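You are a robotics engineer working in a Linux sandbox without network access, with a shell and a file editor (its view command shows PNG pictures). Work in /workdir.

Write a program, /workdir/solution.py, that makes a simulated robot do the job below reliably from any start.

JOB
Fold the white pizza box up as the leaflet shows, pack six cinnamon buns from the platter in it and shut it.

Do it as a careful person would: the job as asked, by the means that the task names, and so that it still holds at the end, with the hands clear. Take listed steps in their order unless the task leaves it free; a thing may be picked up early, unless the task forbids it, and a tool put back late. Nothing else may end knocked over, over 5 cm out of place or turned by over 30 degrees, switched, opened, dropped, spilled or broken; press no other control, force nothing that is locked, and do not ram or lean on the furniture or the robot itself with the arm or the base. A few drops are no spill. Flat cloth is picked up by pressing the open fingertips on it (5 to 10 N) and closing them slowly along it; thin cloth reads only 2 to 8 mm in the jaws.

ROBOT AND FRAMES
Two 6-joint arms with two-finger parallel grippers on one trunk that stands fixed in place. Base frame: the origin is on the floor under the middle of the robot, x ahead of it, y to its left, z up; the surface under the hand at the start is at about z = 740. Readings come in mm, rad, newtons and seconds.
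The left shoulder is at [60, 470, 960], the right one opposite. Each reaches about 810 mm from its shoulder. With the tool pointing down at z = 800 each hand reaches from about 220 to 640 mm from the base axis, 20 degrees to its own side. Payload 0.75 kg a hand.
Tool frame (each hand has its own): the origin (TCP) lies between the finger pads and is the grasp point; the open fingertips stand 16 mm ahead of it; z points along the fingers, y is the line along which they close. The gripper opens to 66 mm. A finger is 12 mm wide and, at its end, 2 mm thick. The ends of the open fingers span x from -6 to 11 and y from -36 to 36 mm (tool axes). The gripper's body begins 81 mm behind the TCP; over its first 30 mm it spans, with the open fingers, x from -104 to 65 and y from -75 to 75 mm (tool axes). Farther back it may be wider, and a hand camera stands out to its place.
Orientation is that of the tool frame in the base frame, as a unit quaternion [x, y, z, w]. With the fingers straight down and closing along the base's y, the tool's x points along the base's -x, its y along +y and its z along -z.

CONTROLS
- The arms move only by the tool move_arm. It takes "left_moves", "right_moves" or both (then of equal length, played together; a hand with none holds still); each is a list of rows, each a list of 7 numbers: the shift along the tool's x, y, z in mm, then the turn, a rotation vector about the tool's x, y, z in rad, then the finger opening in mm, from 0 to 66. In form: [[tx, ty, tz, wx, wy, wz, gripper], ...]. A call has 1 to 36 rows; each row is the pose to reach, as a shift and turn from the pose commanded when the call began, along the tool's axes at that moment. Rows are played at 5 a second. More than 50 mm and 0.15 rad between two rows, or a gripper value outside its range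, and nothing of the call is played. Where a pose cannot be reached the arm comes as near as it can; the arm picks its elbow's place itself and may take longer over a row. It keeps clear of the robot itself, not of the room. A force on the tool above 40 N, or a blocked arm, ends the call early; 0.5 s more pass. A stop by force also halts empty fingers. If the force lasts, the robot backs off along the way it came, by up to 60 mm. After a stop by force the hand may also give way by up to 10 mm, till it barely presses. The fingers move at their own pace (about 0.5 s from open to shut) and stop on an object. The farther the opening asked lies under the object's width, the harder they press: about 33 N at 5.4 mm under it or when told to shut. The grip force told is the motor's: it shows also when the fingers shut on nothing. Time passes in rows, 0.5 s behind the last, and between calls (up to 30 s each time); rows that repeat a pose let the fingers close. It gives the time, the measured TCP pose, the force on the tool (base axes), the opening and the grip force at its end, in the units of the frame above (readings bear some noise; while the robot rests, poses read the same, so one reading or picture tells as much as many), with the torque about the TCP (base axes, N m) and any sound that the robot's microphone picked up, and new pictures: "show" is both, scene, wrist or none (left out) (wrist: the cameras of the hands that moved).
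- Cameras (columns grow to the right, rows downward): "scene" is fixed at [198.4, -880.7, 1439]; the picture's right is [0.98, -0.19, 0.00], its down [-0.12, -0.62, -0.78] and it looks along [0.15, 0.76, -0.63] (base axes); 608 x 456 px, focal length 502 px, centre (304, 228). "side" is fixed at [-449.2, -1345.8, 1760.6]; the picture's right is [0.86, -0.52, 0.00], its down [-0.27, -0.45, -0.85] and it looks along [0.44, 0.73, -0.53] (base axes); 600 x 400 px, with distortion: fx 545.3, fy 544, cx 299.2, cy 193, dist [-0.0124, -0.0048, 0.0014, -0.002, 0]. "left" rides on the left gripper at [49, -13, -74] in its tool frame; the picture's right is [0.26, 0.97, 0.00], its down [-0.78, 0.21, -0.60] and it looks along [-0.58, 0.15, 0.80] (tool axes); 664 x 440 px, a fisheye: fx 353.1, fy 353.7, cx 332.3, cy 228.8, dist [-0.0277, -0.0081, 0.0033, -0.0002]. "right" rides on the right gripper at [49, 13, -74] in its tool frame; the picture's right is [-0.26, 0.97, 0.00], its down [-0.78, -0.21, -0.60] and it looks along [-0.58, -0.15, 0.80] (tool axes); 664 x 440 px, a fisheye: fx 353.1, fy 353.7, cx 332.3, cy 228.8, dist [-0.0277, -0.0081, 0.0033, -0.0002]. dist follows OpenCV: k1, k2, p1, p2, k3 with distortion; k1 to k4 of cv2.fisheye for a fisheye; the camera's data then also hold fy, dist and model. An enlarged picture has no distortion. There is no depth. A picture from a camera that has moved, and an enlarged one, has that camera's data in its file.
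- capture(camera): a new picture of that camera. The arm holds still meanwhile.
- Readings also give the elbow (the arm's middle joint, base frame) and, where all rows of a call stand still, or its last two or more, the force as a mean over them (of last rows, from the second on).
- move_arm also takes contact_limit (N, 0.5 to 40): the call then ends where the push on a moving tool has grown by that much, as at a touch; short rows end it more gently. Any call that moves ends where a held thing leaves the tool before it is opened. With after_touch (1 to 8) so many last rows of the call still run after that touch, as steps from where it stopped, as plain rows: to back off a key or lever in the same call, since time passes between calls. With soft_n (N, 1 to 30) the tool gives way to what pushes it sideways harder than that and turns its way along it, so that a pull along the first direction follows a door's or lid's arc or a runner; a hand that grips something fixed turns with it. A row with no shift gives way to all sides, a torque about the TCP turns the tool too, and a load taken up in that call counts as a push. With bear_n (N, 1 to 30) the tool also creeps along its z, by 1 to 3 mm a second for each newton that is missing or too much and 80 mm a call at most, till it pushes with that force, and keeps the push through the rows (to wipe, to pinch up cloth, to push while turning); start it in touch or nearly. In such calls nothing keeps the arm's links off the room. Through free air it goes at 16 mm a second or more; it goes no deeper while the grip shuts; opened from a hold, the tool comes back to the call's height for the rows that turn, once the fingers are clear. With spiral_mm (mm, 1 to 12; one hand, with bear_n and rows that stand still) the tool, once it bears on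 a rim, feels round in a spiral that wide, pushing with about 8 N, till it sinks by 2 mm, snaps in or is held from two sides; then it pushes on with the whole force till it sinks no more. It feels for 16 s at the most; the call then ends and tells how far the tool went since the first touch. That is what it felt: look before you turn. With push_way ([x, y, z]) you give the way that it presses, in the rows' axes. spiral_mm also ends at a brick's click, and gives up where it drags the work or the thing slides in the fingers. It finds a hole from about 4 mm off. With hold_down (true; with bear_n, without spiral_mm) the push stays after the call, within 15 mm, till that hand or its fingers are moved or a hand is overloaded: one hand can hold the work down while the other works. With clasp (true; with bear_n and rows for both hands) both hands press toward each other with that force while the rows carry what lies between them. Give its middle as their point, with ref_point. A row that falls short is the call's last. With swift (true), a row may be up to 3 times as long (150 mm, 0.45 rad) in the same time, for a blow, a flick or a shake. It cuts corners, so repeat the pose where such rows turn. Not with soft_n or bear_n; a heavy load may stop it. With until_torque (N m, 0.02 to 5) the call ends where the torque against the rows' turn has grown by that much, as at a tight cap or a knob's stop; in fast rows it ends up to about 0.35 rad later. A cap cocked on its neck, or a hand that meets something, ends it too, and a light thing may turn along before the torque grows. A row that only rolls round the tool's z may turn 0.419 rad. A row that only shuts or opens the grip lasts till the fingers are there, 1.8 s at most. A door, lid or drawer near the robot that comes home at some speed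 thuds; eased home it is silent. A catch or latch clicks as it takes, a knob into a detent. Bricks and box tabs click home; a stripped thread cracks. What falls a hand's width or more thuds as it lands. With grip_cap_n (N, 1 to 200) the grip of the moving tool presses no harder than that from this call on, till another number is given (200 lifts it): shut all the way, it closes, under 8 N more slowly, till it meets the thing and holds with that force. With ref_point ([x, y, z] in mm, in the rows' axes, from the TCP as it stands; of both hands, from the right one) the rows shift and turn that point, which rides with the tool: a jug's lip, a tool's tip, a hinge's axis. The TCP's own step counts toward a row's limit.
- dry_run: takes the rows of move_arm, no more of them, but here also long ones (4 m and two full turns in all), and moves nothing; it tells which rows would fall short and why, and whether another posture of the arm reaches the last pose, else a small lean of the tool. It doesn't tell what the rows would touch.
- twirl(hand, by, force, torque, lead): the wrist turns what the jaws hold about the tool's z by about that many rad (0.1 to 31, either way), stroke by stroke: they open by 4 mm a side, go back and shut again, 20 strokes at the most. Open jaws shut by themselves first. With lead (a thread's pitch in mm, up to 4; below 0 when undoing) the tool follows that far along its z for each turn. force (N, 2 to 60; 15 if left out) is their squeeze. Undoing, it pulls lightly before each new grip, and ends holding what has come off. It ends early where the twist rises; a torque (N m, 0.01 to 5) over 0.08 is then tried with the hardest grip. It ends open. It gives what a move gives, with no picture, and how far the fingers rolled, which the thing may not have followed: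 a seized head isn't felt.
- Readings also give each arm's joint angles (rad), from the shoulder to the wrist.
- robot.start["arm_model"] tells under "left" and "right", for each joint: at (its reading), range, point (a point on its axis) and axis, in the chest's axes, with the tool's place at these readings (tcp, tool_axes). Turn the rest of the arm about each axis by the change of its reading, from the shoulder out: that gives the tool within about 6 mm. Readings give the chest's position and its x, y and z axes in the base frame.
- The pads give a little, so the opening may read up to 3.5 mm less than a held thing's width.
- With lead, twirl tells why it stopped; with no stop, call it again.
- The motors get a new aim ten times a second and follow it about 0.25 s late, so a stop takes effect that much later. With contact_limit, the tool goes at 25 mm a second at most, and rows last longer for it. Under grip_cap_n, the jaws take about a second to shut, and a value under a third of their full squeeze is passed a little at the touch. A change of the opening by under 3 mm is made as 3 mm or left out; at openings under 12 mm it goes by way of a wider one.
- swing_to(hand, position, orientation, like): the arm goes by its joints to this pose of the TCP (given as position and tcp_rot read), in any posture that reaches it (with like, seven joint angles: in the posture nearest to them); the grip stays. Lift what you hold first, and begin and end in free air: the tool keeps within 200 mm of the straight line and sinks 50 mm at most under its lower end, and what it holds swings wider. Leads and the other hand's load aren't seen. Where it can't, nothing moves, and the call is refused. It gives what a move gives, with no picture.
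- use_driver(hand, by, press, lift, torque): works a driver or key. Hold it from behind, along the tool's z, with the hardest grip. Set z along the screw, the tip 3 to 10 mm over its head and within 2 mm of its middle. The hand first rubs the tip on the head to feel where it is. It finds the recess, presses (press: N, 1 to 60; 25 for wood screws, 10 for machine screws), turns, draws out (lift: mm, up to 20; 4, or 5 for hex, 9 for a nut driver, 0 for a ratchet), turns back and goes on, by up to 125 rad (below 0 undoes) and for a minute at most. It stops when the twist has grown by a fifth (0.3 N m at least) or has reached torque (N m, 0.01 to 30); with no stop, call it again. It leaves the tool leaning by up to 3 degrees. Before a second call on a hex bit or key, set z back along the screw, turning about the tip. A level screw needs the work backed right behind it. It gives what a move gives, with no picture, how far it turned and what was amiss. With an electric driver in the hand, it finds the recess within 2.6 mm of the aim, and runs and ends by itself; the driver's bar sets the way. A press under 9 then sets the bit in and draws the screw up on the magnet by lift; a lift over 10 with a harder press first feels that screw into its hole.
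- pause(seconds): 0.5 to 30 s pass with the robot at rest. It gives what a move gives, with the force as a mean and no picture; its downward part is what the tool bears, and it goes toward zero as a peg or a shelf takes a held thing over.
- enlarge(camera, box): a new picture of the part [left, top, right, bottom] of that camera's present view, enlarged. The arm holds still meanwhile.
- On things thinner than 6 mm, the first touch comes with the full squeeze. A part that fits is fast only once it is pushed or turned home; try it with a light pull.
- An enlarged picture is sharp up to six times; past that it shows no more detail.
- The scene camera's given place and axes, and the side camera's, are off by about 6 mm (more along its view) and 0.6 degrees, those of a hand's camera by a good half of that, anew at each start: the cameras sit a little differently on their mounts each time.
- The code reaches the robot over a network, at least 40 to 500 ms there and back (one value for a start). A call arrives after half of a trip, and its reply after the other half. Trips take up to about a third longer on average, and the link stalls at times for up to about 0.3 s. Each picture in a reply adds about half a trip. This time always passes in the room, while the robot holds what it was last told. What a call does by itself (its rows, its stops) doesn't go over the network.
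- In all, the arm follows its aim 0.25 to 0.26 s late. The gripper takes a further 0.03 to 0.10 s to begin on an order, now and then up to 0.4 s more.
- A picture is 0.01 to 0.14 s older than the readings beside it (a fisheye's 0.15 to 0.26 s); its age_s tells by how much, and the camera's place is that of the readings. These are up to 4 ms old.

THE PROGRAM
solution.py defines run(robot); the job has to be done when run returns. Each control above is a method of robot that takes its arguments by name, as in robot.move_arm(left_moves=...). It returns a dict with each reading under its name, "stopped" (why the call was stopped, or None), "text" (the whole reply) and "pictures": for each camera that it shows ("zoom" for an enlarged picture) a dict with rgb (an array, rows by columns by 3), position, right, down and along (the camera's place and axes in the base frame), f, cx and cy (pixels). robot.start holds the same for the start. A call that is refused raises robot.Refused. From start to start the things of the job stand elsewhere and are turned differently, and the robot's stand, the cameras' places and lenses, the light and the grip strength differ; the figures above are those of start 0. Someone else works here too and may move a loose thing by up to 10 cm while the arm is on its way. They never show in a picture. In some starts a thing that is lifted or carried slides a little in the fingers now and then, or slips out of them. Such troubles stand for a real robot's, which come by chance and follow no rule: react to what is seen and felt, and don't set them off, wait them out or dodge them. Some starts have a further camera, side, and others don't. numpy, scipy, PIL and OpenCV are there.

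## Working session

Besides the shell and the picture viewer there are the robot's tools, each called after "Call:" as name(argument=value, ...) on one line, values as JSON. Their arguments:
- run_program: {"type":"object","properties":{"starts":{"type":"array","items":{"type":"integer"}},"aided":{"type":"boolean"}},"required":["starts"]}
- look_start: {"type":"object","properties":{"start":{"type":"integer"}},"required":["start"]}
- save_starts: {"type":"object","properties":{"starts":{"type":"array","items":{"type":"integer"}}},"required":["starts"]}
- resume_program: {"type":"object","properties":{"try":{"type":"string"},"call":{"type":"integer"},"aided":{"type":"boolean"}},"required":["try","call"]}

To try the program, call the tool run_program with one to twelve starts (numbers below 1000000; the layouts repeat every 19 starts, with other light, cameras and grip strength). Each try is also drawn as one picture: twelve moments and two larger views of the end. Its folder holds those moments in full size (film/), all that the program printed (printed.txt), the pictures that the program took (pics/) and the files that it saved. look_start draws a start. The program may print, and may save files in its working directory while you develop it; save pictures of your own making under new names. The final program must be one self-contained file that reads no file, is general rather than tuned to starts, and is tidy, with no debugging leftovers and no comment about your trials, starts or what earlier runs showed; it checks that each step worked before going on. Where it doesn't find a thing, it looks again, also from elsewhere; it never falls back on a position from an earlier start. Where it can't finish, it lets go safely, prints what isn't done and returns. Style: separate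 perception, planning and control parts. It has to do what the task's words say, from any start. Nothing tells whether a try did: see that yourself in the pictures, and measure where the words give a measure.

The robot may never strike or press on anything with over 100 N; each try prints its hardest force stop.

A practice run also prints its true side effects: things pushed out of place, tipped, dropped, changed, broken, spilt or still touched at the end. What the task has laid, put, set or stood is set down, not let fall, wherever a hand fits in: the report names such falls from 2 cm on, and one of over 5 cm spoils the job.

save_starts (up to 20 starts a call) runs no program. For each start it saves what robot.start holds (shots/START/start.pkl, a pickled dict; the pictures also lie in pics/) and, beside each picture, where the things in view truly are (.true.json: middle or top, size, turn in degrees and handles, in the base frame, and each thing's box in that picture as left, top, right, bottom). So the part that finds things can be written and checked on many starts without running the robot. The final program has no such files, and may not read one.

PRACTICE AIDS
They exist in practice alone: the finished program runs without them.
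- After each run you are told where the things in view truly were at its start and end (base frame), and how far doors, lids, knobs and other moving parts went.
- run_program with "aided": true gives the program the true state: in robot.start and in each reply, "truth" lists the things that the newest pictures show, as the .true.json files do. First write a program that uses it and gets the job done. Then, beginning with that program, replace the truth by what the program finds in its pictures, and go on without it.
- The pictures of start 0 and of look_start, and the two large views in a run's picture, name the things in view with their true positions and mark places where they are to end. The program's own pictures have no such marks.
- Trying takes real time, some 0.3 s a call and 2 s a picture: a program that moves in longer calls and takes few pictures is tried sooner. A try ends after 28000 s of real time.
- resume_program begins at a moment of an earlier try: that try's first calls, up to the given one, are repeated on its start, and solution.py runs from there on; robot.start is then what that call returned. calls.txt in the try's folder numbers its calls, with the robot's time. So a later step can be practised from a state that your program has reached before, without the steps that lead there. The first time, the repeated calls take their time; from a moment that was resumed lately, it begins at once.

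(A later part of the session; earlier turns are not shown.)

Call:
run_program(starts=[4,6,10,11,13,14,15,16,17,5], aided=true)

```text
start 4: the program ran to its end; ended at 1776 s after 1014 calls; force stops 3, the hardest at 45 N; side effects: none; picture: runs/084_start4/film.png
truly, at the start (base frame, mm): white pizza box middle [439.0, -230.0, 741.0], turned 171.0 degrees; cinnamon bun middle [339.0, 69.0, 762.0], turned 147.0 degrees; white pizza box inside top [438.0, -231.0, 743.0], turned 171.0 degrees; cinnamon bun middle [437.0, 137.0, 762.0], turned -146.0 degrees; cinnamon bun middle [422.0, 54.0, 762.0], turned -79.0 degrees; cinnamon bun middle [506.0, 39.0, 762.0], turned 55.0 degrees; cinnamon bun middle [521.0, 122.0, 762.0], turned -12.0 degrees; cinnamon bun middle [353.0, 151.0, 762.0], turned 80.0 degrees; platter middle [430.0, 95.0, 745.0], turned -100.0 degrees; white pizza box right front ear middle [330.0, -98.0, 741.0], turned to -0.0 degrees (shut 90.0, open 0.0); white pizza box right side middle [312.0, -209.0, 741.0], turned to 0.0 degrees (shut 90.0, open 0.0); white pizza box front wall middle [457.0, -118.0, 741.0], turned to -0.0 degrees (shut 90.0, open 0.0); white pizza box wall top middle [462.0, -88.0, 741.0], turned to -0.0 degrees (shut 90.0, open 0.0); white pizza box inner wall middle [466.0, -59.0, 741.0], turned to -0.0 degrees (shut 90.0, open 0.0); white pizza box right back ear middle [294.0, -320.0, 741.0], turned to 0.0 degrees (shut 90.0, open 0.0); white pizza box back wall middle [421.0, -342.0, 741.0], turned to -0.0 degrees (shut 90.0, open 0.0)
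truly, at the end (base frame, mm): white pizza box middle [324.0, -76.0, 741.0], turned 179.0 degrees; cinnamon bun middle [376.0, -113.0, 755.0], turned 111.0 degrees; white pizza box inside top [324.0, -78.0, 743.0], turned 179.0 degrees; cinnamon bun middle [265.0, -109.0, 755.0], turned 95.0 degrees; cinnamon bun middle [321.0, -111.0, 755.0], turned -135.0 degrees; cinnamon bun middle [382.0, -54.0, 755.0], turned -74.0 degrees; cinnamon bun middle [266.0, -47.0, 755.0], turned -95.0 degrees; cinnamon bun middle [324.0, -53.0, 755.0], turned 54.0 degrees; white pizza box wall top middle [325.0, 7.0, 795.0], turned to 84.2 degrees (shut 90.0, open 0.0); platter middle [430.0, 96.0, 745.0], turned -100.0 degrees; white pizza box front wall middle [325.0, 10.0, 768.0], turned to 89.5 degrees (shut 90.0, open 0.0); white pizza box lid flap middle [325.0, -1.0, 773.0], turned to 87.7 degrees (shut 90.0, open 0.0); white pizza box inner wall middle [325.0, 3.0, 769.0], turned to 95.0 degrees (shut 90.0, open 0.0); white pizza box left front ear middle [398.0, 6.0, 768.0], turned to 89.6 degrees (shut 90.0, open 0.0); white pizza box right front ear middle [253.0, 8.0, 768.0], turned to 89.6 degrees (shut 90.0, open 0.0); white pizza box lid middle [324.0, -83.0, 795.0], turned to 92.0 degrees (shut 90.0, open 0.0)
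truly, parts that move: white pizza box right front ear turns from 90 (shut) to 0 (open) degrees: -0 at the start, -14.1 to 105.1 on the way, 89.6 at the end; white pizza box right side turns from 90 (shut) to 0 (open) degrees: 0 at the start, 0 to 141.3 on the way, 89 at the end; white pizza box front wall turns from 90 (shut) to 0 (open) degrees: -0 at the start, -0.1 to 93.9 on the way, 89.5 at the end; white pizza box wall top turns from 90 (shut) to 0 (open) degrees: -0 at the start, -0.4 to 85.4 on the way, 84.2 at the end; white pizza box inner wall turns from 90 (shut) to 0 (open) degrees: -0 at the start, -0 to 152.4 on the way, 95 at the end; white pizza box right back ear turns from 90 (shut) to 0 (open) degrees: 0 at the start, -14.1 to 90 on the way, 89.4 at the end; white pizza box back wall turns from 90 (shut) to 0 (open) degrees: -0 at the start, -0.4 to 90.5 on the way, 87.7 at the end; white pizza box left side turns from 90 (shut) to 0 (open) degrees: 0 at the start, 0 to 140.4 on the way, 88.9 at the end

start 6: the program ran to its end; ended at 1667 s after 1043 calls; force stops 3, the hardest at 51 N; side effects: none; picture: runs/084_start6/film.png
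truly, at the start (base frame, mm): white pizza box middle [343.0, -222.0, 741.0], turned -175.0 degrees; cinnamon bun middle [255.0, 185.0, 762.0], turned 93.0 degrees; white pizza box inside top [343.0, -223.0, 743.0], turned -175.0 degrees; cinnamon bun middle [339.0, 189.0, 762.0], turned -133.0 degrees; cinnamon bun middle [424.0, 193.0, 762.0], turned 1.0 degrees; cinnamon bun middle [259.0, 101.0, 762.0], turned 160.0 degrees; cinnamon bun middle [429.0, 110.0, 762.0], turned 68.0 degrees; cinnamon bun middle [344.0, 105.0, 762.0], turned -66.0 degrees; white pizza box inner wall middle [328.0, -50.0, 741.0], turned to -0.0 degrees (shut 90.0, open 0.0); white pizza box wall top middle [330.0, -79.0, 741.0], turned to -0.0 degrees (shut 90.0, open 0.0); white pizza box front wall middle [333.0, -109.0, 741.0], turned to -0.0 degrees (shut 90.0, open 0.0); white pizza box left front ear middle [461.0, -98.0, 741.0], turned to -0.0 degrees (shut 90.0, open 0.0); white pizza box right front ear middle [206.0, -121.0, 741.0], turned to -0.0 degrees (shut 90.0, open 0.0); platter middle [342.0, 147.0, 745.0], turned -87.0 degrees; white pizza box left side middle [471.0, -210.0, 741.0], turned to 0.0 degrees (shut 90.0, open 0.0); white pizza box right side middle [216.0, -233.0, 741.0], turned to 0.0 degrees (shut 90.0, open 0.0)
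truly, at the end (base frame, mm): white pizza box middle [325.0, -90.0, 741.0], turned -178.0 degrees; cinnamon bun middle [384.0, -128.0, 755.0], turned -180.0 degrees; white pizza box inside top [325.0, -92.0, 743.0], turned -178.0 degrees; cinnamon bun middle [267.0, -129.0, 755.0], turned -162.0 degrees; cinnamon bun middle [327.0, -127.0, 755.0], turned -107.0 degrees; cinnamon bun middle [379.0, -61.0, 755.0], turned -27.0 degrees; cinnamon bun middle [265.0, -67.0, 755.0], turned -49.0 degrees; cinnamon bun middle [321.0, -60.0, 755.0], turned 69.0 degrees; platter middle [342.0, 147.0, 745.0], turned -87.0 degrees; white pizza box wall top middle [323.0, -7.0, 795.0], turned to 82.7 degrees (shut 90.0, open 0.0); white pizza box front wall middle [323.0, -3.0, 768.0], turned to 89.5 degrees (shut 90.0, open 0.0); white pizza box lid flap middle [323.0, -15.0, 774.0], turned to 87.7 degrees (shut 90.0, open 0.0); white pizza box inner wall middle [323.0, -10.0, 769.0], turned to 96.7 degrees (shut 90.0, open 0.0); white pizza box left front ear middle [395.0, -5.0, 768.0], turned to 89.6 degrees (shut 90.0, open 0.0); white pizza box right front ear middle [250.0, -9.0, 768.0], turned to 89.6 degrees (shut 90.0, open 0.0); white pizza box lid middle [325.0, -97.0, 796.0], turned to 91.7 degrees (shut 90.0, open 0.0)
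truly, parts that move: white pizza box inner wall turns from 90 (shut) to 0 (open) degrees: -0 at the start, -0 to 152.5 on the way, 96.7 at the end; white pizza box wall top turns from 90 (shut) to 0 (open) degrees: -0 at the start, -0.4 to 84.3 on the way, 82.7 at the end; white pizza box front wall turns from 90 (shut) to 0 (open) degrees: -0 at the start, -0.1 to 92 on the way, 89.5 at the end; white pizza box left front ear turns from 90 (shut) to 0 (open) degrees: -0 at the start, -18.9 to 97.7 on the way, 89.6 at the end; white pizza box right front ear turns from 90 (shut) to 0 (open) degrees: -0 at the start, -16.7 to 97.5 on the way, 89.6 at the end; white pizza box left side turns from 90 (shut) to 0 (open) degrees: 0 at the start, 0 to 143.2 on the way, 88.9 at the end; white pizza box right side turns from 90 (shut) to 0 (open) degrees: 0 at the start, 0 to 141.1 on the way, 88.9 at the end; white pizza box back wall turns from 90 (shut) to 0 (open) degrees: -0 at the start, -0.3 to 90.5 on the way, 87.6 at the end

start 10: the program ran to its end; ended at 1874 s after 1030 calls; force stops 5, the hardest at 42 N; side effects: none; picture: runs/084_start10/film.png
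truly, at the start (base frame, mm): white pizza box middle [454.0, -242.0, 741.0], turned -172.0 degrees; cinnamon bun middle [320.0, 58.0, 762.0], turned 157.0 degrees; white pizza box inside top [454.0, -244.0, 743.0], turned -172.0 degrees; cinnamon bun middle [320.0, 142.0, 762.0], turned 90.0 degrees; cinnamon bun middle [490.0, 142.0, 762.0], turned -2.0 degrees; cinnamon bun middle [405.0, 142.0, 762.0], turned -136.0 degrees; cinnamon bun middle [490.0, 58.0, 762.0], turned 65.0 degrees; cinnamon bun middle [405.0, 58.0, 762.0], turned -69.0 degrees; white pizza box right front ear middle [311.0, -148.0, 741.0], turned to -0.0 degrees (shut 90.0, open 0.0); platter middle [405.0, 100.0, 745.0], turned -90.0 degrees; white pizza box wall top middle [433.0, -100.0, 741.0], turned to -0.0 degrees (shut 90.0, open 0.0); white pizza box front wall middle [438.0, -130.0, 741.0], turned to -0.0 degrees (shut 90.0, open 0.0); white pizza box inner wall middle [429.0, -71.0, 741.0], turned to -0.0 degrees (shut 90.0, open 0.0); white pizza box right side middle [327.0, -260.0, 741.0], turned to 0.0 degrees (shut 90.0, open 0.0); white pizza box left front ear middle [564.0, -112.0, 741.0], turned to -0.0 degrees (shut 90.0, open 0.0); white pizza box right back ear middle [343.0, -371.0, 741.0], turned to 0.0 degrees (shut 90.0, open 0.0)
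truly, at the end (base frame, mm): white pizza box middle [342.0, -155.0, 742.0], turned 176.0 degrees; cinnamon bun middle [320.0, 58.0, 762.0], turned 157.0 degrees; white pizza box inside top [342.0, -156.0, 743.0], turned 176.0 degrees; cinnamon bun middle [320.0, 142.0, 762.0], turned 90.0 degrees; cinnamon bun middle [490.0, 142.0, 762.0], turned -2.0 degrees; cinnamon bun middle [405.0, 142.0, 762.0], turned -136.0 degrees; cinnamon bun middle [490.0, 58.0, 762.0], turned 65.0 degrees; cinnamon bun middle [405.0, 58.0, 762.0], turned -69.0 degrees; white pizza box left side middle [446.0, -162.0, 768.0], turned to 83.5 degrees (shut 90.0, open 0.0); white pizza box inner wall middle [349.0, -60.0, 797.0], turned to 81.4 degrees (shut 90.0, open 0.0); white pizza box left back ear middle [442.0, -275.0, 767.0], turned to -7.9 degrees (shut 90.0, open 0.0); white pizza box back wall middle [334.0, -268.0, 742.0], turned to -0.0 degrees (shut 90.0, open 0.0); white pizza box right side middle [238.0, -147.0, 768.0], turned to 83.5 degrees (shut 90.0, open 0.0); white pizza box left front ear middle [424.0, -73.0, 771.0], turned to 82.4 degrees (shut 90.0, open 0.0); white pizza box right back ear middle [226.0, -259.0, 767.0], turned to -6.8 degrees (shut 90.0, open 0.0); white pizza box wall top middle [350.0, -36.0, 787.0], turned to 31.3 degrees (shut 90.0, open 0.0)
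truly, parts that move: white pizza box right front ear turns from 90 (shut) to 0 (open) degrees: -0 at the start, -10.6 to 96 on the way, 82.4 at the end; white pizza box wall top turns from 90 (shut) to 0 (open) degrees: -0 at the start, -0.6 to 58.5 on the way, 31.3 at the end; white pizza box front wall turns from 90 (shut) to 0 (open) degrees: -0 at the start, -0.1 to 91.1 on the way, 52.2 at the end; white pizza box inner wall turns from 90 (shut) to 0 (open) degrees: -0 at the start, -0 to 151.5 on the way, 81.4 at the end; white pizza box right side turns from 90 (shut) to 0 (open) degrees: 0 at the start, 0 to 138.3 on the way, 83.5 at the end; white pizza box left front ear turns from 90 (shut) to 0 (open) degrees: -0 at the start, -21.7 to 95.3 on the way, 82.4 at the end; white pizza box right back ear turns from 90 (shut) to 0 (open) degrees: 0 at the start, -10.6 to 0 on the way, -6.8 at the end; white pizza box back wall turns from 90 (shut) to 0 (open) degrees: -0 at the start, -0.3 to 2.4 on the way, -0 at the end

start 11: the program ran to its end; ended at 1747 s after 1100 calls; force stops 6, the hardest at 55 N; side effects: none; picture: runs/084_start11/film.png
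truly, at the start (base frame, mm): white pizza box middle [358.0, -183.0, 741.0], turned -164.0 degrees; cinnamon bun middle [266.0, 183.0, 762.0], turned 91.0 degrees; white pizza box inside top [358.0, -185.0, 743.0], turned -164.0 degrees; cinnamon bun middle [351.0, 184.0, 762.0], turned -135.0 degrees; cinnamon bun middle [438.0, 102.0, 762.0], turned 66.0 degrees; cinnamon bun middle [353.0, 100.0, 762.0], turned -68.0 degrees; cinnamon bun middle [268.0, 99.0, 762.0], turned 158.0 degrees; cinnamon bun middle [436.0, 186.0, 762.0], turned -1.0 degrees; white pizza box front wall middle [327.0, -74.0, 741.0], turned to -0.0 degrees (shut 90.0, open 0.0); white pizza box wall top middle [319.0, -46.0, 741.0], turned to -0.0 degrees (shut 90.0, open 0.0); white pizza box inner wall middle [311.0, -17.0, 741.0], turned to -0.0 degrees (shut 90.0, open 0.0); white pizza box left front ear middle [451.0, -41.0, 741.0], turned to -0.0 degrees (shut 90.0, open 0.0); white pizza box right front ear middle [204.0, -109.0, 741.0], turned to -0.0 degrees (shut 90.0, open 0.0); white pizza box left side middle [481.0, -149.0, 741.0], turned to 0.0 degrees (shut 90.0, open 0.0); white pizza box right side middle [234.0, -218.0, 741.0], turned to 0.0 degrees (shut 90.0, open 0.0); platter middle [352.0, 142.0, 745.0], turned -89.0 degrees
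truly, at the end (base frame, mm): white pizza box middle [327.0, -86.0, 741.0], turned -179.0 degrees; cinnamon bun middle [384.0, -124.0, 755.0], turned 145.0 degrees; white pizza box inside top [327.0, -88.0, 743.0], turned -179.0 degrees; cinnamon bun middle [270.0, -126.0, 755.0], turned -164.0 degrees; cinnamon bun middle [328.0, -123.0, 755.0], turned -155.0 degrees; cinnamon bun middle [383.0, -56.0, 755.0], turned 24.0 degrees; cinnamon bun middle [265.0, -62.0, 755.0], turned -104.0 degrees; cinnamon bun middle [325.0, -58.0, 755.0], turned 65.0 degrees; platter middle [352.0, 142.0, 745.0], turned -89.0 degrees; white pizza box wall top middle [325.0, -3.0, 795.0], turned to 77.9 degrees (shut 90.0, open 0.0); white pizza box front wall middle [324.0, 0.0, 768.0], turned to 89.6 degrees (shut 90.0, open 0.0); white pizza box inner wall middle [325.0, -7.0, 770.0], turned to 101.2 degrees (shut 90.0, open 0.0); white pizza box lid flap middle [325.0, -10.0, 771.0], turned to 89.9 degrees (shut 90.0, open 0.0); white pizza box left front ear middle [397.0, -1.0, 768.0], turned to 89.6 degrees (shut 90.0, open 0.0); white pizza box right front ear middle [252.0, -5.0, 768.0], turned to 89.6 degrees (shut 90.0, open 0.0); white pizza box lid middle [327.0, -91.0, 794.0], turned to 90.3 degrees (shut 90.0, open 0.0)
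truly, parts that move: white pizza box front wall turns from 90 (shut) to 0 (open) degrees: -0 at the start, -0.1 to 92.9 on the way, 89.6 at the end; white pizza box wall top turns from 90 (shut) to 0 (open) degrees: -0 at the start, -0.7 to 80.1 on the way, 77.9 at the end; white pizza box inner wall turns from 90 (shut) to 0 (open) degrees: -0 at the start, -0 to 153.8 on the way, 101.2 at the end; white pizza box left front ear turns from 90 (shut) to 0 (open) degrees: -0 at the start, -9.6 to 101.8 on the way, 89.6 at the end; white pizza box right front ear turns from 90 (shut) to 0 (open) degrees: -0 at the start, -10.9 to 100.5 on the way, 89.6 at the end; white pizza box left side turns from 90 (shut) to 0 (open) degrees: 0 at the start, 0 to 139.4 on the way, 88.7 at the end; white pizza box right side turns from 90 (shut) to 0 (open) degrees: 0 at the start, 0 to 139.8 on the way, 88.8 at the end; white pizza box back wall turns from 90 (shut) to 0 (open) degrees: -0 at the start, -1.8 to 91 on the way, 90 at the end

start 13: the program ran to its end; ended at 238 s after 163 calls; force stops 0; side effects: none; picture: runs/084_start13/film.png
truly, at the start (base frame, mm): white pizza box middle [374.0, -222.0, 741.0], turned -180.0 degrees; cinnamon bun middle [458.0, 181.0, 762.0], turned -6.0 degrees; white pizza box inside top [374.0, -223.0, 743.0], turned -180.0 degrees; cinnamon bun middle [288.0, 195.0, 762.0], turned 86.0 degrees; cinnamon bun middle [366.0, 104.0, 762.0], turned -73.0 degrees; cinnamon bun middle [451.0, 98.0, 762.0], turned 61.0 degrees; cinnamon bun middle [282.0, 111.0, 762.0], turned 153.0 degrees; cinnamon bun middle [373.0, 188.0, 762.0], turned -140.0 degrees; platter middle [370.0, 146.0, 745.0], turned -94.0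 degrees; white pizza box right front ear middle [246.0, -109.0, 741.0], turned to -0.0 degrees (shut 90.0, open 0.0); white pizza box wall top middle [374.0, -78.0, 741.0], turned to -0.0 degrees (shut 90.0, open 0.0); white pizza box front wall middle [374.0, -108.0, 741.0], turned to -0.0 degrees (shut 90.0, open 0.0); white pizza box inner wall middle [374.0, -49.0, 741.0], turned to -0.0 degrees (shut 90.0, open 0.0); white pizza box right side middle [246.0, -222.0, 741.0], turned to 0.0 degrees (shut 90.0, open 0.0); white pizza box left front ear middle [502.0, -109.0, 741.0], turned to -0.0 degrees (shut 90.0, open 0.0); white pizza box right back ear middle [246.0, -334.0, 741.0], turned to 0.0 degrees (shut 90.0, open 0.0)
truly, at the end (base frame, mm): white pizza box middle [390.0, -253.0, 741.0], turned 179.0 degrees; cinnamon bun middle [458.0, 181.0, 762.0], turned -6.0 degrees; white pizza box inside top [390.0, -255.0, 743.0], turned 179.0 degrees; cinnamon bun middle [288.0, 195.0, 762.0], turned 86.0 degrees; cinnamon bun middle [366.0, 104.0, 762.0], turned -73.0 degrees; cinnamon bun middle [451.0, 98.0, 762.0], turned 61.0 degrees; cinnamon bun middle [282.0, 111.0, 762.0], turned 153.0 degrees; cinnamon bun middle [373.0, 188.0, 762.0], turned -140.0 degrees; white pizza box right back ear middle [261.0, -364.0, 742.0], turned to 0.0 degrees (shut 90.0, open 0.0); white pizza box right side middle [262.0, -251.0, 742.0], turned to 0.0 degrees (shut 90.0, open 0.0); white pizza box back wall middle [389.0, -366.0, 741.0], turned to 0.0 degrees (shut 90.0, open 0.0); white pizza box right lid wing middle [269.0, -476.0, 742.0], turned to 0.0 degrees (shut 90.0, open 0.0); white pizza box right front ear middle [264.0, -139.0, 742.0], turned to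 0.0 degrees (shut 90.0, open 0.0); white pizza box lid middle [387.0, -474.0, 741.0], turned to -0.0 degrees (shut 90.0, open 0.0); white pizza box front wall middle [392.0, -140.0, 742.0], turned to 0.0 degrees (shut 90.0, open 0.0); platter middle [370.0, 146.0, 745.0], turned -94.0 degrees
truly, parts that move: white pizza box right front ear turns from 90 (shut) to 0 (open) degrees: -0 at the start, -0 to -0 on the way, 0 at the end; white pizza box wall top turns from 90 (shut) to 0 (open) degrees: -0 at the start, -0 to -0 on the way, -0 at the end; white pizza box front wall turns from 90 (shut) to 0 (open) degrees: -0 at the start, -0 to 0.1 on the way, 0 at the end; white pizza box inner wall turns from 90 (shut) to 0 (open) degrees: -0 at the start, -0 to -0 on the way, -0 at the end; white pizza box right side turns from 90 (shut) to 0 (open) degrees: 0 at the start, 0 to 0 on the way, 0 at the end; white pizza box left front ear turns from 90 (shut) to 0 (open) degrees: -0 at the start, -0 to -0 on the way, -0 at the end; white pizza box right back ear turns from 90 (shut) to 0 (open) degrees: 0 at the start, 0 to 0 on the way, 0 at the end; white pizza box back wall turns from 90 (shut) to 0 (open) degrees: -0 at the start, -0 to -0 on the way, 0 at the end

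start 14: the program ran to its end; ended at 2065 s after 1231 calls; force stops 4, the hardest at 48 N; side effects: none; picture: runs/084_start14/film.png
truly, at the start (base frame, mm): white pizza box middle [373.0, -169.0, 741.0], turned 176.0 degrees; cinnamon bun middle [265.0, 77.0, 762.0], turned 173.0 degrees; white pizza box inside top [373.0, -170.0, 743.0], turned 176.0 degrees; cinnamon bun middle [429.0, 124.0, 762.0], turned 81.0 degrees; cinnamon bun middle [347.0, 101.0, 762.0], turned -53.0 degrees; cinnamon bun middle [324.0, 181.0, 762.0], turned -120.0 degrees; cinnamon bun middle [405.0, 205.0, 762.0], turned 14.0 degrees; cinnamon bun middle [242.0, 157.0, 762.0], turned 106.0 degrees; platter middle [335.0, 141.0, 745.0], turned -74.0 degrees; white pizza box front wall middle [380.0, -55.0, 741.0], turned to -0.0 degrees (shut 90.0, open 0.0); white pizza box right side middle [245.0, -160.0, 741.0], turned to 0.0 degrees (shut 90.0, open 0.0); white pizza box right front ear middle [252.0, -48.0, 741.0], turned to -0.0 degrees (shut 90.0, open 0.0); white pizza box wall top middle [382.0, -26.0, 741.0], turned to -0.0 degrees (shut 90.0, open 0.0); white pizza box inner wall middle [384.0, 4.0, 741.0], turned to -0.0 degrees (shut 90.0, open 0.0); white pizza box back wall middle [365.0, -282.0, 741.0], turned to -0.0 degrees (shut 90.0, open 0.0); white pizza box right back ear middle [237.0, -272.0, 741.0], turned to 0.0 degrees (shut 90.0, open 0.0)
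truly, at the end (base frame, mm): white pizza box middle [324.0, -85.0, 741.0], turned -178.0 degrees; cinnamon bun middle [386.0, -123.0, 755.0], turned -162.0 degrees; white pizza box inside top [325.0, -87.0, 743.0], turned -178.0 degrees; cinnamon bun middle [268.0, -125.0, 755.0], turned -117.0 degrees; cinnamon bun middle [326.0, -123.0, 755.0], turned 37.0 degrees; cinnamon bun middle [381.0, -56.0, 755.0], turned -107.0 degrees; cinnamon bun middle [266.0, -60.0, 755.0], turned -88.0 degrees; cinnamon bun middle [321.0, -56.0, 755.0], turned 96.0 degrees; platter middle [335.0, 141.0, 745.0], turned -74.0 degrees; white pizza box wall top middle [322.0, -2.0, 795.0], turned to 83.7 degrees (shut 90.0, open 0.0); white pizza box front wall middle [322.0, 2.0, 768.0], turned to 89.5 degrees (shut 90.0, open 0.0); white pizza box inner wall middle [322.0, -6.0, 769.0], turned to 95.5 degrees (shut 90.0, open 0.0); white pizza box lid flap middle [322.0, -10.0, 772.0], turned to 88.2 degrees (shut 90.0, open 0.0); white pizza box right front ear middle [250.0, -4.0, 768.0], turned to 89.6 degrees (shut 90.0, open 0.0); white pizza box lid middle [325.0, -92.0, 794.0], turned to 91.7 degrees (shut 90.0, open 0.0); white pizza box left lid wing middle [421.0, -86.0, 774.0], turned to 92.2 degrees (shut 90.0, open 0.0)
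truly, parts that move: white pizza box front wall turns from 90 (shut) to 0 (open) degrees: -0 at the start, -0.1 to 92.6 on the way, 89.5 at the end; white pizza box right side turns from 90 (shut) to 0 (open) degrees: 0 at the start, 0 to 140 on the way, 89 at the end; white pizza box right front ear turns from 90 (shut) to 0 (open) degrees: -0 at the start, -10.8 to 99.2 on the way, 89.6 at the end; white pizza box wall top turns from 90 (shut) to 0 (open) degrees: -0 at the start, -0.7 to 84.9 on the way, 83.7 at the end; white pizza box inner wall turns from 90 (shut) to 0 (open) degrees: -0 at the start, -0 to 150.9 on the way, 95.5 at the end; white pizza box back wall turns from 90 (shut) to 0 (open) degrees: -0 at the start, -0.3 to 90.6 on the way, 88.4 at the end; white pizza box right back ear turns from 90 (shut) to 0 (open) degrees: 0 at the start, -10.8 to 93.6 on the way, 93.4 at the end; white pizza box left side turns from 90 (shut) to 0 (open) degrees: 0 at the start, 0 to 143 on the way, 89 at the end

start 15: the program ran to its end; ended at 1608 s after 1016 calls; force stops 2, the hardest at 52 N; side effects: none; picture: runs/084_start15/film.png
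truly, at the start (base frame, mm): white pizza box middle [472.0, -254.0, 741.0], turned 180.0 degrees; cinnamon bun middle [544.0, 149.0, 762.0], turned 7.0 degrees; white pizza box inside top [472.0, -255.0, 743.0], turned 180.0 degrees; cinnamon bun middle [460.0, 136.0, 762.0], turned -127.0 degrees; cinnamon bun middle [376.0, 123.0, 762.0], turned 99.0 degrees; cinnamon bun middle [473.0, 53.0, 762.0], turned -60.0 degrees; cinnamon bun middle [389.0, 40.0, 762.0], turned 166.0 degrees; cinnamon bun middle [557.0, 66.0, 762.0], turned 74.0 degrees; white pizza box right front ear middle [345.0, -141.0, 741.0], turned to -0.0 degrees (shut 90.0, open 0.0); white pizza box right side middle [344.0, -253.0, 741.0], turned to 0.0 degrees (shut 90.0, open 0.0); white pizza box front wall middle [473.0, -140.0, 741.0], turned to -0.0 degrees (shut 90.0, open 0.0); white pizza box wall top middle [473.0, -111.0, 741.0], turned to -0.0 degrees (shut 90.0, open 0.0); white pizza box inner wall middle [473.0, -81.0, 741.0], turned to -0.0 degrees (shut 90.0, open 0.0); platter middle [466.0, 94.0, 745.0], turned -81.0 degrees; white pizza box right back ear middle [344.0, -366.0, 741.0], turned to 0.0 degrees (shut 90.0, open 0.0); white pizza box left front ear middle [601.0, -142.0, 741.0], turned to -0.0 degrees (shut 90.0, open 0.0)
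truly, at the end (base frame, mm): white pizza box middle [311.0, -102.0, 741.0], turned -175.0 degrees; white pizza box inside top [311.0, -103.0, 743.0], turned -175.0 degrees; cinnamon bun middle [253.0, -142.0, 755.0], turned 158.0 degrees; cinnamon bun middle [311.0, -135.0, 755.0], turned 178.0 degrees; cinnamon bun middle [366.0, -71.0, 755.0], turned 0.0 degrees; cinnamon bun middle [247.0, -80.0, 755.0], turned -130.0 degrees; cinnamon bun middle [305.0, -75.0, 755.0], turned 73.0 degrees; white pizza box wall top middle [303.0, -18.0, 795.0], turned to 83.0 degrees (shut 90.0, open 0.0); platter middle [466.0, 94.0, 745.0], turned -81.0 degrees; white pizza box left front ear middle [376.0, -12.0, 768.0], turned to 89.6 degrees (shut 90.0, open 0.0); white pizza box front wall middle [303.0, -15.0, 768.0], turned to 89.6 degrees (shut 90.0, open 0.0); white pizza box inner wall middle [304.0, -22.0, 769.0], turned to 97.2 degrees (shut 90.0, open 0.0); white pizza box lid flap middle [304.0, -26.0, 773.0], turned to 86.5 degrees (shut 90.0, open 0.0); white pizza box right front ear middle [231.0, -25.0, 768.0], turned to 89.6 degrees (shut 90.0, open 0.0); white pizza box lid middle [311.0, -109.0, 795.0], turned to 92.2 degrees (shut 90.0, open 0.0); white pizza box left lid wing middle [408.0, -97.0, 774.0], turned to 89.5 degrees (shut 90.0, open 0.0)
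truly, parts that move: white pizza box right front ear turns from 90 (shut) to 0 (open) degrees: -0 at the start, -16.6 to 94.3 on the way, 89.6 at the end; white pizza box right side turns from 90 (shut) to 0 (open) degrees: 0 at the start, 0 to 142.4 on the way, 89 at the end; white pizza box front wall turns from 90 (shut) to 0 (open) degrees: -0 at the start, -0.1 to 90.7 on the way, 89.6 at the end; white pizza box wall top turns from 90 (shut) to 0 (open) degrees: -0 at the start, -0.5 to 84.6 on the way, 83 at the end; white pizza box inner wall turns from 90 (shut) to 0 (open) degrees: -0 at the start, -0 to 153.1 on the way, 97.2 at the end; white pizza box right back ear turns from 90 (shut) to 0 (open) degrees: 0 at the start, -16.7 to 90 on the way, 89.3 at the end; white pizza box left front ear turns from 90 (shut) to 0 (open) degrees: -0 at the start, -12.8 to 96.2 on the way, 89.6 at the end; white pizza box back wall turns from 90 (shut) to 0 (open) degrees: -0 at the start, -0.1 to 90.5 on the way, 87.6 at the end

start 16: the program ran to its end; ended at 1893 s after 1164 calls; force stops 9, the hardest at 48 N; side effects: none; picture: runs/084_start16/film.png
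truly, at the start (base frame, mm): white pizza box middle [428.0, -155.0, 741.0], turned -165.0 degrees; cinnamon bun middle [543.0, 98.0, 762.0], turned 61.0 degrees; white pizza box inside top [428.0, -157.0, 743.0], turned -165.0 degrees; cinnamon bun middle [549.0, 182.0, 762.0], turned -6.0 degrees; cinnamon bun middle [379.0, 193.0, 762.0], turned 86.0 degrees; cinnamon bun middle [464.0, 188.0, 762.0], turned -140.0 degrees; cinnamon bun middle [403.0, -67.0, 755.0], turned 157.0 degrees; cinnamon bun middle [459.0, 104.0, 762.0], turned -73.0 degrees; white pizza box right front ear middle [275.0, -80.0, 741.0], turned to 0.0 degrees (shut 90.0, open 0.0); white pizza box right side middle [304.0, -189.0, 741.0], turned to 0.0 degrees (shut 90.0, open 0.0); white pizza box front wall middle [399.0, -46.0, 741.0], turned to 0.0 degrees (shut 90.0, open 0.0); white pizza box wall top middle [391.0, -17.0, 741.0], turned to 0.0 degrees (shut 90.0, open 0.0); white pizza box inner wall middle [383.0, 11.0, 741.0], turned to -0.0 degrees (shut 90.0, open 0.0); platter middle [461.0, 146.0, 745.0], turned -94.0 degrees; white pizza box right back ear middle [333.0, -297.0, 741.0], turned to 0.0 degrees (shut 90.0, open 0.0); white pizza box left front ear middle [523.0, -14.0, 741.0], turned to 0.0 degrees (shut 90.0, open 0.0)
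truly, at the end (base frame, mm): white pizza box middle [335.0, -37.0, 741.0], turned -173.0 degrees; cinnamon bun middle [280.0, -88.0, 755.0], turned 92.0 degrees; white pizza box inside top [335.0, -38.0, 743.0], turned -173.0 degrees; cinnamon bun middle [399.0, -72.0, 755.0], turned 117.0 degrees; cinnamon bun middle [336.0, -74.0, 755.0], turned -129.0 degrees; cinnamon bun middle [389.0, -5.0, 755.0], turned -65.0 degrees; cinnamon bun middle [273.0, -18.0, 755.0], turned -88.0 degrees; cinnamon bun middle [328.0, -11.0, 755.0], turned 61.0 degrees; white pizza box lid flap middle [361.0, -261.0, 900.0], turned to 68.1 degrees (shut 90.0, open 0.0); white pizza box wall top middle [325.0, 46.0, 795.0], turned to 89.4 degrees (shut 90.0, open 0.0); white pizza box inner wall middle [325.0, 42.0, 769.0], turned to 89.9 degrees (shut 90.0, open 0.0); white pizza box front wall middle [325.0, 49.0, 768.0], turned to 89.5 degrees (shut 90.0, open 0.0); white pizza box left front ear middle [397.0, 55.0, 768.0], turned to 89.6 degrees (shut 90.0, open 0.0); white pizza box left lid wing middle [454.0, -198.0, 831.0], turned to 84.6 degrees (shut 90.0, open 0.0); white pizza box right front ear middle [253.0, 37.0, 768.0], turned to 89.6 degrees (shut 90.0, open 0.0); white pizza box lid middle [357.0, -224.0, 816.0], turned to 42.3 degrees (shut 90.0, open 0.0)
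truly, parts that move: white pizza box right front ear turns from 90 (shut) to 0 (open) degrees: 0 at the start, -11.3 to 103.3 on the way, 89.6 at the end; white pizza box right side turns from 90 (shut) to 0 (open) degrees: 0 at the start, 0 to 140.2 on the way, 89.3 at the end; white pizza box front wall turns from 90 (shut) to 0 (open) degrees: 0 at the start, -2.1 to 93.6 on the way, 89.5 at the end; white pizza box wall top turns from 90 (shut) to 0 (open) degrees: 0 at the start, -0.4 to 89.9 on the way, 89.4 at the end; white pizza box inner wall turns from 90 (shut) to 0 (open) degrees: -0 at the start, -0 to 143 on the way, 89.9 at the end; white pizza box right back ear turns from 90 (shut) to 0 (open) degrees: 0 at the start, -11.2 to 81.6 on the way, 81.5 at the end; white pizza box left front ear turns from 90 (shut) to 0 (open) degrees: 0 at the start, -17.7 to 103.4 on the way, 89.6 at the end; white pizza box back wall turns from 90 (shut) to 0 (open) degrees: -0 at the start, -0.2 to 10.5 on the way, 10.5 at the end

start 17: the program ran to its end; ended at 2061 s after 1059 calls; force stops 2, the hardest at 53 N; side effects: none; picture: runs/084_start17/film.png
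truly, at the start (base frame, mm): white pizza box middle [399.0, -274.0, 741.0], turned 145.0 degrees; cinnamon bun middle [320.0, 142.0, 762.0], turned 90.0 degrees; white pizza box inside top [398.0, -275.0, 743.0], turned 145.0 degrees; cinnamon bun middle [320.0, 58.0, 762.0], turned 157.0 degrees; cinnamon bun middle [490.0, 142.0, 762.0], turned -2.0 degrees; cinnamon bun middle [405.0, 58.0, 762.0], turned -69.0 degrees; cinnamon bun middle [490.0, 58.0, 762.0], turned 65.0 degrees; cinnamon bun middle [405.0, 142.0, 762.0], turned -136.0 degrees; white pizza box right front ear middle [358.0, -109.0, 741.0], turned to -0.0 degrees (shut 90.0, open 0.0); white pizza box right side middle [293.0, -201.0, 741.0], turned to 0.0 degrees (shut 90.0, open 0.0); platter middle [405.0, 100.0, 745.0], turned -90.0 degrees; white pizza box front wall middle [463.0, -181.0, 741.0], turned to -0.0 degrees (shut 90.0, open 0.0); white pizza box wall top middle [480.0, -156.0, 741.0], turned to -0.0 degrees (shut 90.0, open 0.0); white pizza box inner wall middle [497.0, -132.0, 741.0], turned to -0.0 degrees (shut 90.0, open 0.0); white pizza box right back ear middle [230.0, -294.0, 741.0], turned to 0.0 degrees (shut 90.0, open 0.0); white pizza box back wall middle [334.0, -367.0, 741.0], turned to -0.0 degrees (shut 90.0, open 0.0)
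truly, at the end (base frame, mm): white pizza box middle [313.0, -97.0, 741.0], turned -177.0 degrees; cinnamon bun middle [371.0, -136.0, 755.0], turned 131.0 degrees; white pizza box inside top [314.0, -99.0, 743.0], turned -177.0 degrees; cinnamon bun middle [254.0, -137.0, 755.0], turned -179.0 degrees; cinnamon bun middle [310.0, -136.0, 755.0], turned -156.0 degrees; cinnamon bun middle [368.0, -69.0, 755.0], turned -61.0 degrees; cinnamon bun middle [253.0, -71.0, 755.0], turned -80.0 degrees; cinnamon bun middle [311.0, -73.0, 755.0], turned 67.0 degrees; platter middle [405.0, 100.0, 745.0], turned -90.0 degrees; white pizza box wall top middle [309.0, -14.0, 795.0], turned to 83.4 degrees (shut 90.0, open 0.0); white pizza box left front ear middle [382.0, -11.0, 768.0], turned to 89.6 degrees (shut 90.0, open 0.0); white pizza box front wall middle [309.0, -11.0, 768.0], turned to 89.5 degrees (shut 90.0, open 0.0); white pizza box inner wall middle [309.0, -18.0, 769.0], turned to 95.8 degrees (shut 90.0, open 0.0); white pizza box lid flap middle [310.0, -22.0, 773.0], turned to 87.5 degrees (shut 90.0, open 0.0); white pizza box right front ear middle [237.0, -18.0, 768.0], turned to 89.6 degrees (shut 90.0, open 0.0); white pizza box lid middle [314.0, -105.0, 795.0], turned to 92.2 degrees (shut 90.0, open 0.0)
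truly, parts that move: white pizza box right front ear turns from 90 (shut) to 0 (open) degrees: -0 at the start, -12.4 to 94.2 on the way, 89.6 at the end; white pizza box right side turns from 90 (shut) to 0 (open) degrees: 0 at the start, 0 to 139.5 on the way, 88.9 at the end; white pizza box front wall turns from 90 (shut) to 0 (open) degrees: -0 at the start, -0.1 to 90.6 on the way, 89.5 at the end; white pizza box wall top turns from 90 (shut) to 0 (open) degrees: -0 at the start, -0.5 to 84.7 on the way, 83.4 at the end; white pizza box inner wall turns from 90 (shut) to 0 (open) degrees: -0 at the start, -0 to 152.5 on the way, 95.8 at the end; white pizza box right back ear turns from 90 (shut) to 0 (open) degrees: 0 at the start, -12.4 to 90 on the way, 89.4 at the end; white pizza box back wall turns from 90 (shut) to 0 (open) degrees: -0 at the start, -0.5 to 90.5 on the way, 87.6 at the end; white pizza box left side turns from 90 (shut) to 0 (open) degrees: 0 at the start, 0 to 142.5 on the way, 89 at the end

start 5: the program ran to its end; ended at 2070 s after 1307 calls; force stops 6, the hardest at 50 N; side effects: none; picture: runs/084_start5/film.png
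truly, at the start (base frame, mm): white pizza box middle [394.0, -260.0, 741.0], turned 158.0 degrees; cinnamon bun middle [428.0, 146.0, 762.0], turned 2.0 degrees; white pizza box inside top [394.0, -261.0, 743.0], turned 158.0 degrees; cinnamon bun middle [258.0, 133.0, 762.0], turned 94.0 degrees; cinnamon bun middle [265.0, 49.0, 762.0], turned 161.0 degrees; cinnamon bun middle [343.0, 140.0, 762.0], turned -132.0 degrees; cinnamon bun middle [434.0, 62.0, 762.0], turned 69.0 degrees; cinnamon bun middle [349.0, 56.0, 762.0], turned -65.0 degrees; white pizza box right front ear middle [317.0, -108.0, 741.0], turned to -0.0 degrees (shut 90.0, open 0.0); white pizza box right side middle [275.0, -213.0, 741.0], turned to 0.0 degrees (shut 90.0, open 0.0); platter middle [346.0, 98.0, 745.0], turned -86.0 degrees; white pizza box front wall middle [436.0, -155.0, 741.0], turned to -0.0 degrees (shut 90.0, open 0.0); white pizza box wall top middle [447.0, -127.0, 741.0], turned to -0.0 degrees (shut 90.0, open 0.0); white pizza box inner wall middle [458.0, -99.0, 741.0], turned to -0.0 degrees (shut 90.0, open 0.0); white pizza box right back ear middle [234.0, -317.0, 741.0], turned to 0.0 degrees (shut 90.0, open 0.0); white pizza box back wall middle [353.0, -365.0, 741.0], turned to -0.0 degrees (shut 90.0, open 0.0)
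truly, at the end (base frame, mm): white pizza box middle [294.0, -48.0, 741.0], turned -176.0 degrees; cinnamon bun middle [353.0, -82.0, 755.0], turned 143.0 degrees; white pizza box inside top [294.0, -50.0, 743.0], turned -176.0 degrees; cinnamon bun middle [237.0, -93.0, 755.0], turned -168.0 degrees; cinnamon bun middle [294.0, -83.0, 755.0], turned -145.0 degrees; cinnamon bun middle [347.0, -18.0, 755.0], turned 15.0 degrees; cinnamon bun middle [232.0, -25.0, 755.0], turned -114.0 degrees; cinnamon bun middle [291.0, -18.0, 755.0], turned 74.0 degrees; white pizza box wall top middle [288.0, 35.0, 795.0], turned to 89.7 degrees (shut 90.0, open 0.0); white pizza box lid flap middle [311.0, -283.0, 889.0], turned to 70.6 degrees (shut 90.0, open 0.0); white pizza box inner wall middle [289.0, 31.0, 768.0], turned to 89.6 degrees (shut 90.0, open 0.0); white pizza box front wall middle [288.0, 38.0, 768.0], turned to 89.5 degrees (shut 90.0, open 0.0); white pizza box left front ear middle [361.0, 40.0, 768.0], turned to 89.6 degrees (shut 90.0, open 0.0); white pizza box right front ear middle [216.0, 30.0, 768.0], turned to 89.6 degrees (shut 90.0, open 0.0); white pizza box left lid wing middle [404.0, -220.0, 825.0], turned to 89.2 degrees (shut 90.0, open 0.0); white pizza box lid middle [308.0, -241.0, 809.0], turned to 43.2 degrees (shut 90.0, open 0.0)
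truly, parts that move: white pizza box right front ear turns from 90 (shut) to 0 (open) degrees: -0 at the start, -14.9 to 96.7 on the way, 89.6 at the end; white pizza box right side turns from 90 (shut) to 0 (open) degrees: 0 at the start, 0 to 141.9 on the way, 89.4 at the end; white pizza box front wall turns from 90 (shut) to 0 (open) degrees: -0 at the start, -0.1 to 91.9 on the way, 89.5 at the end; white pizza box wall top turns from 90 (shut) to 0 (open) degrees: -0 at the start, -0.7 to 89.7 on the way, 89.7 at the end; white pizza box inner wall turns from 90 (shut) to 0 (open) degrees: -0 at the start, -0 to 153.9 on the way, 89.6 at the end; white pizza box right back ear turns from 90 (shut) to 0 (open) degrees: 0 at the start, -14.8 to 80.9 on the way, 80.7 at the end; white pizza box back wall turns from 90 (shut) to 0 (open) degrees: -0 at the start, -0.6 to 4.2 on the way, 4.2 at the end; white pizza box left side turns from 90 (shut) to 0 (open) degrees: 0 at the start, 0 to 139.6 on the way, 89.6 at the end
```

```bash
cd /workdir; dev/S 84 | sed -E 's/[0-9]+[lr]:left ?//g' | cut -c1-700
```

```text
084_start10 survey@41(0) clear@50(0) sides@216(11 198r:F1,-2,2 209r:F0,0,1) ears@274(3) roll@357(6) fw@378(2) 
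   !! (6) rezero l -7,19,-38 rezero r 1,3,9 rezero l -7,16,-38 rezero l 0,2,-11 672l:F1,-0,1 751l:F-0,2,1 755r:F1,-0,3 rezero l -5,20,-38 rezero l -0,18,-38 rezero l -7,17,-39 final.Failed: the front wall would not lock 
       zoom [342 -155 742 -4 t0] iw 81 lbe -8 lfe 82 ls 84 rbe -7 rs 84 wt 31
084_start11 survey@41(0) clear@50(0) sides@242(13 116r:F2,-1,5 130r:F1,1,2 221r:F1,1,4) ears@296(3) roll@379(6) fw@402(2) lock@600(1 542r:F-13,-11,0 549r:F-14,-12,0 585r:click 586r:F-16,-13,1) bears@675(8) wings@836(12 ) flap@877(3) lid@919(3) pack@1057(13) shut@1093(2) end@1100(0 RETIRE) 
    CKPT end call 1100 t1747 real 7 [327 -86 741 1 t0] fw 90 iw 101 l 90 lf 90 lfe 90 rfe 90 wt 78
084_start13 survey@41(0) clear@50(0) 
   !! (11) rezero r -4,-1,-8 rezero r 1,4,-7 rezero r -1,-1,-9 rezero r -4,-4,-8 final.Failed: the right side would not stay up 
       zoom [390 -253 741 -1 t0]
084_start14 survey@41(0) clear@50(0) sides@265(14 121r:F-2,-2,3 135r:F1,1,2) ears@354(5) roll@436(6) fw@459(2) lock@728(2 599r:F-6,-4,1 608l:F-3,10,1 715l:click) bears@803(3) wings@959(11 ) flap@1012(4) lid@1055(1) pack@1191(6) shut@1224(2) end@1231(0 RETIRE) 
    CKPT end call 1231 t2065 real 9 [324 -85 741 2 t0] fw 90 iw 96 l 92 lf 88 lfe 90 rfe 90 wt 84
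084_start15 survey@41(0) clear@50(0) sides@243(13 222r:F2,0,4 236r:F0,0,1) ears@295(3) roll@376(6) fw@399(2) lock@551(1 537l:click rezero l -3,2,-18 rezero l -0,0,12) bears@616(3) wings@759(10) flap@800(3) lid@834(1) pack@976(6) shut@1009(2) end@1016(0 RETIRE) 
    CKPT end call 1016 t1608 real 8 [311 -102 741 5 t0] fw 90 iw 97 l 92 lf 86 lfe 90 rfe 90 wt 83
084_start16 survey@41(0) clear@76(1) sides@258(12 236r:F-0,-2,0 251r:F2,0,1) ears@319(4 300r:F2,1,2) roll@401(6) fw@424(2) lock@657(3 544l:F-2,3,0 545r:F8,6,3 rezero l -0,0,-20 rezero l -2,3,12 644l:click) bears@704(2) wings@845(10 ) flap@885(3) lid@919(1) pack@1060(6) 
   !! (8) 1073r:F5,1,-1 1097r:F-4,-5,4 rezero r 1,-13,13 LOST 1104 LOST 1111 LOST 1114 LOST 1114 LOST 1114 1127r:F6,4,-2 LOST 1134 1151r:F-2,-1,-1 final.Failed: the lid would not stay shut 
       zoom [335 -37 741 7 t0] fw 90 iw 90 l 42 lf 68 lfe 90 llw 85 rfe 90 wt 89
084_start17 survey@41(0) clear@50(0) sides@258(13 237r:F0,-1,2 251r:F-0,-1,7) ears@330(4) roll@411(6) fw@434(2) lock@571(1 558l:click) bears@636(3) wings@796(11 ) flap@837(3) lid@881(1) pack@1019(6) shut@1052(2) end@1059(0 RETIRE) 
    CKPT end call 1059 t2061 real 9 [313 -97 741 3 t0] fw 90 iw 96 l 92 lf 88 lfe 90 rfe 90 wt 83
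084_start4 survey@41(0) clear@50(0) sides@223(12 111r:F-6,-2,2 204r:F1,-1,1 216r:F0,-1,2) ears@294(4) roll@377(6) fw@400(2) lock@539(1 526l:click) bears@604(3) wings@751(10 ) flap@792(3) lid@826(1) pack@972(6) shut@1007(2) end@1014(0 RETIRE) 
    CKPT end call 1014 t1776 real 8 [324 -76 741 -1 t0] fw 90 iw 95 l 92 lf 88 lfe 90 rfe 90 wt 84
084_start5 survey@41(0) clear@50(2) sides@240(15 ) ears@306(9) roll@385(6) fw@408(2) lock@740(14 579r:F12,10,3 586r:F2,2,1 725l:click rezero l -1,0,27 rezero l -3,-0,-15) bears@815(8) wings@988(13) flap@1029(3) lid@1062(3) pack@1206(13) 
   !! (8) 1219r:F3,2,-2 rezero r 1,-12,8 LOST 1226 LOST 1233 1246r:F2,-1,1 LOST 1253 1270r:F3,1,-1 LOST 1277 1294r:F0,2,-3 rezero r 3,-8,4 LOST 1301 final.Failed: the lid would not stay shut 
       zoom [294 -48 741 4 t0] fw 90 iw 90 l 43 lf 71 lfe 90 llw 89 rfe 90 wt 90
084_start6 survey@41(0) clear@50(0) sides@246(14 126r:F-1,-0,4 140r:F0,-2,5 ) ears@300(3) roll@383(6) fw@406(2) lock@567(1 538r:F-7,-6,1 554l:click) bears@633(3 rezero l 5,-1,8 rezero l -7,1,-5) wings@780(11 ) flap@821(3) lid@855(1) pack@1003(6) shut@1036(2) end@1043(0 RETIRE) 
    CKPT end call 1043 t1667 real 7 [325 -90 741 2 t0] fw 90 iw 97 l 92 lf 88 lfe 90 rfe 90 wt 83
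```

```bash
cd /workdir; dev/G 84_13 sides 30 150; echo ---; dev/G 84_5 lid 20 200; echo ---; dev/G 84_16 lid 20 200; echo; dev/G 84_16 bears 20 200; dev/G 84_5 bears 20 200
```

```text
drag [14.8  3.3]
drag [  1.3 -42.6]
look 72 r t114 [390 -253 -1] d-5,-4,-0 
  OOR 78 right hand out of reach, approached as far as the arm can:row 2 (row 2: the arm would meet the robot's body; short by 4.0 mm and 0.0 rad)
   rezero r -4,-1,-8
look 83 r t127 [390 -253 -1] d-5,-4,-0 rs 1/0
  OOR 89 right hand out of reach, approached as far as the arm can:row 3 (row 3: the arm would meet the robot's body; short by 12.0 mm and 0.035 rad)
   rezero r 1,4,-7
look 95 r t142 [390 -253 -1] d-5,-4,-0 rs 1/0
  OOR 101 right hand out of reach, approached as far as the arm can:row 3 (row 3: the arm would meet the robot's body; short by 10.0 mm and 0.017 rad)
   rezero r -1,-1,-9
look 106 r t157 [390 -253 -1] d-5,-4,-0 rs 1/0
  OOR 108 right hand out of reach, approached as far as the arm can:row 3 (row 3: the arm would meet the robot's body; short by 3.0 mm and 0.0 rad)
look 113 r t167 [390 -253 -1] d-5,-4,-0 rs 1/0
  OOR 117 right hand out of reach, approached as far as the arm can:row 2 (row 2: the arm would meet the robot's body; short by 4.0 mm and 0.0 rad)
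look 122 r t179 [390 -253 -1] d-5,-4,-0 rs 1/0
  OOR 124 right hand out of reach, approached as far as the arm can:row 3 (row 3: the arm would meet the robot's body; short by 4.0 mm and 0.0 rad)
look 129 r t189 [390 -253 -1] d-5,-4,-0 rs 1/0
  OOR 131 right hand out of reach, approached as far as the arm can:row 3 (row 3: the arm would meet the robot's body; short by 3.0 mm and 0.0 rad)
look 136 r t199 [390 -253 -1] d-5,-4,-0 rs 1/0
  OOR 138 right hand out of reach, approached as far as the arm can:row 3 (row 3: the arm would meet the robot's body; short by 9.0 mm and 0.0 rad)
look 143 r t209 [390 -253 -1] d-5,-4,-0 rs 1/0
  OOR 145 right hand out of reach, approached as far as the arm can:row 3 (row 3: the arm would meet the robot's body; short by 7.0 mm and 0.0 rad)
look 150 r t219 [390 -253 -1] d-5,-4,-0 rs 1/0
  OOR 156 right hand out of reach, approached as far as the arm can:row 3 (row 3: the arm would meet the robot's body; short by 9.0 mm and 0.017 rad)
   rezero r -4,-4,-8
look 161 r t234 [390 -253 -1] d-5,-4,-0 rs 1/0
final.Failed: the right side would not stay up
   zoom [390 -253 -1]
---
slide left side [ 312. -108.] 8
look 1039 r t1614 [304 -109 8] d9,-1,0 
look 1043 r t1619 [304 -109 8] d9,-1,0 
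  raised r t1642 e-1,-0,-3 F-0,-1,-6 g 36.4 0.0 [305 -115 749 8 t5] lf 38 
look 1061 r t1652 [301 -105 8] d9,-1,0 bw 9/4 l 16/23 lf 42/38
CKPT lid call 1062 t1659 real 83 [301 -105 8] bw 4 l 23 lbe 85 lf 38 llw 89 rbe 81 rlw 91
---
slide left side [324. -96.] 0
  raised r t1453 e0,-1,-1 F1,-1,-6 g 36.5 0.0 [326 -102 748 1 t4] lf 39 
look 918 r t1463 [323 -93 1] d2,0,-1 l 17/21
CKPT lid call 919 t1468 real 90 [323 -93 1] bw 8 l 21 lf 39 llw 86 rbe 81 rlw 92 

look 675 r t1047 [347 -164 -1] d1,-1,-0 z1.1 a0.0,0.1 lbe 85/85
slide left side [ 396. -126.] 0
look 703 r t1098 [395 -123 1] d1,-1,-0 rbe 83/81
CKPT bears call 704 t1101 real 134 [395 -123 742 1] lbe 84 rbe 81 
slide left side [ 300. -168.] 0
look 750 r t1119 [288 -162 1] d9,-4,-0 z1.1 a0.0,0.1 
look 754 r t1124 [288 -162 1] d9,-3,-0 z1.0 a0.0,0.2 
look 768 r t1151 [287 -158 1] d9,-4,-0 z1.9 a0.1,0.1 lbe 83/82
look 772 r t1158 [287 -158 1] d8,-2,-0 z1.5 a0.1,0.2 
look 786 r t1184 [284 -151 1] d10,-3,-0 z1.2 a0.1,0.2 lbe 86/86
slide left side [ 396. -120.] 0
look 796 r t1203 [385 -119 1] d9,-3,-1 
look 800 r t1208 [385 -119 1] d9,-1,-1 
look 814 r t1236 [383 -115 1] d9,-3,-0 z1.4 a0.1,0.0 rbe 83/81
CKPT bears call 815 t1241 real 211 [383 -115 742 1] lbe 86 rbe 81 
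```

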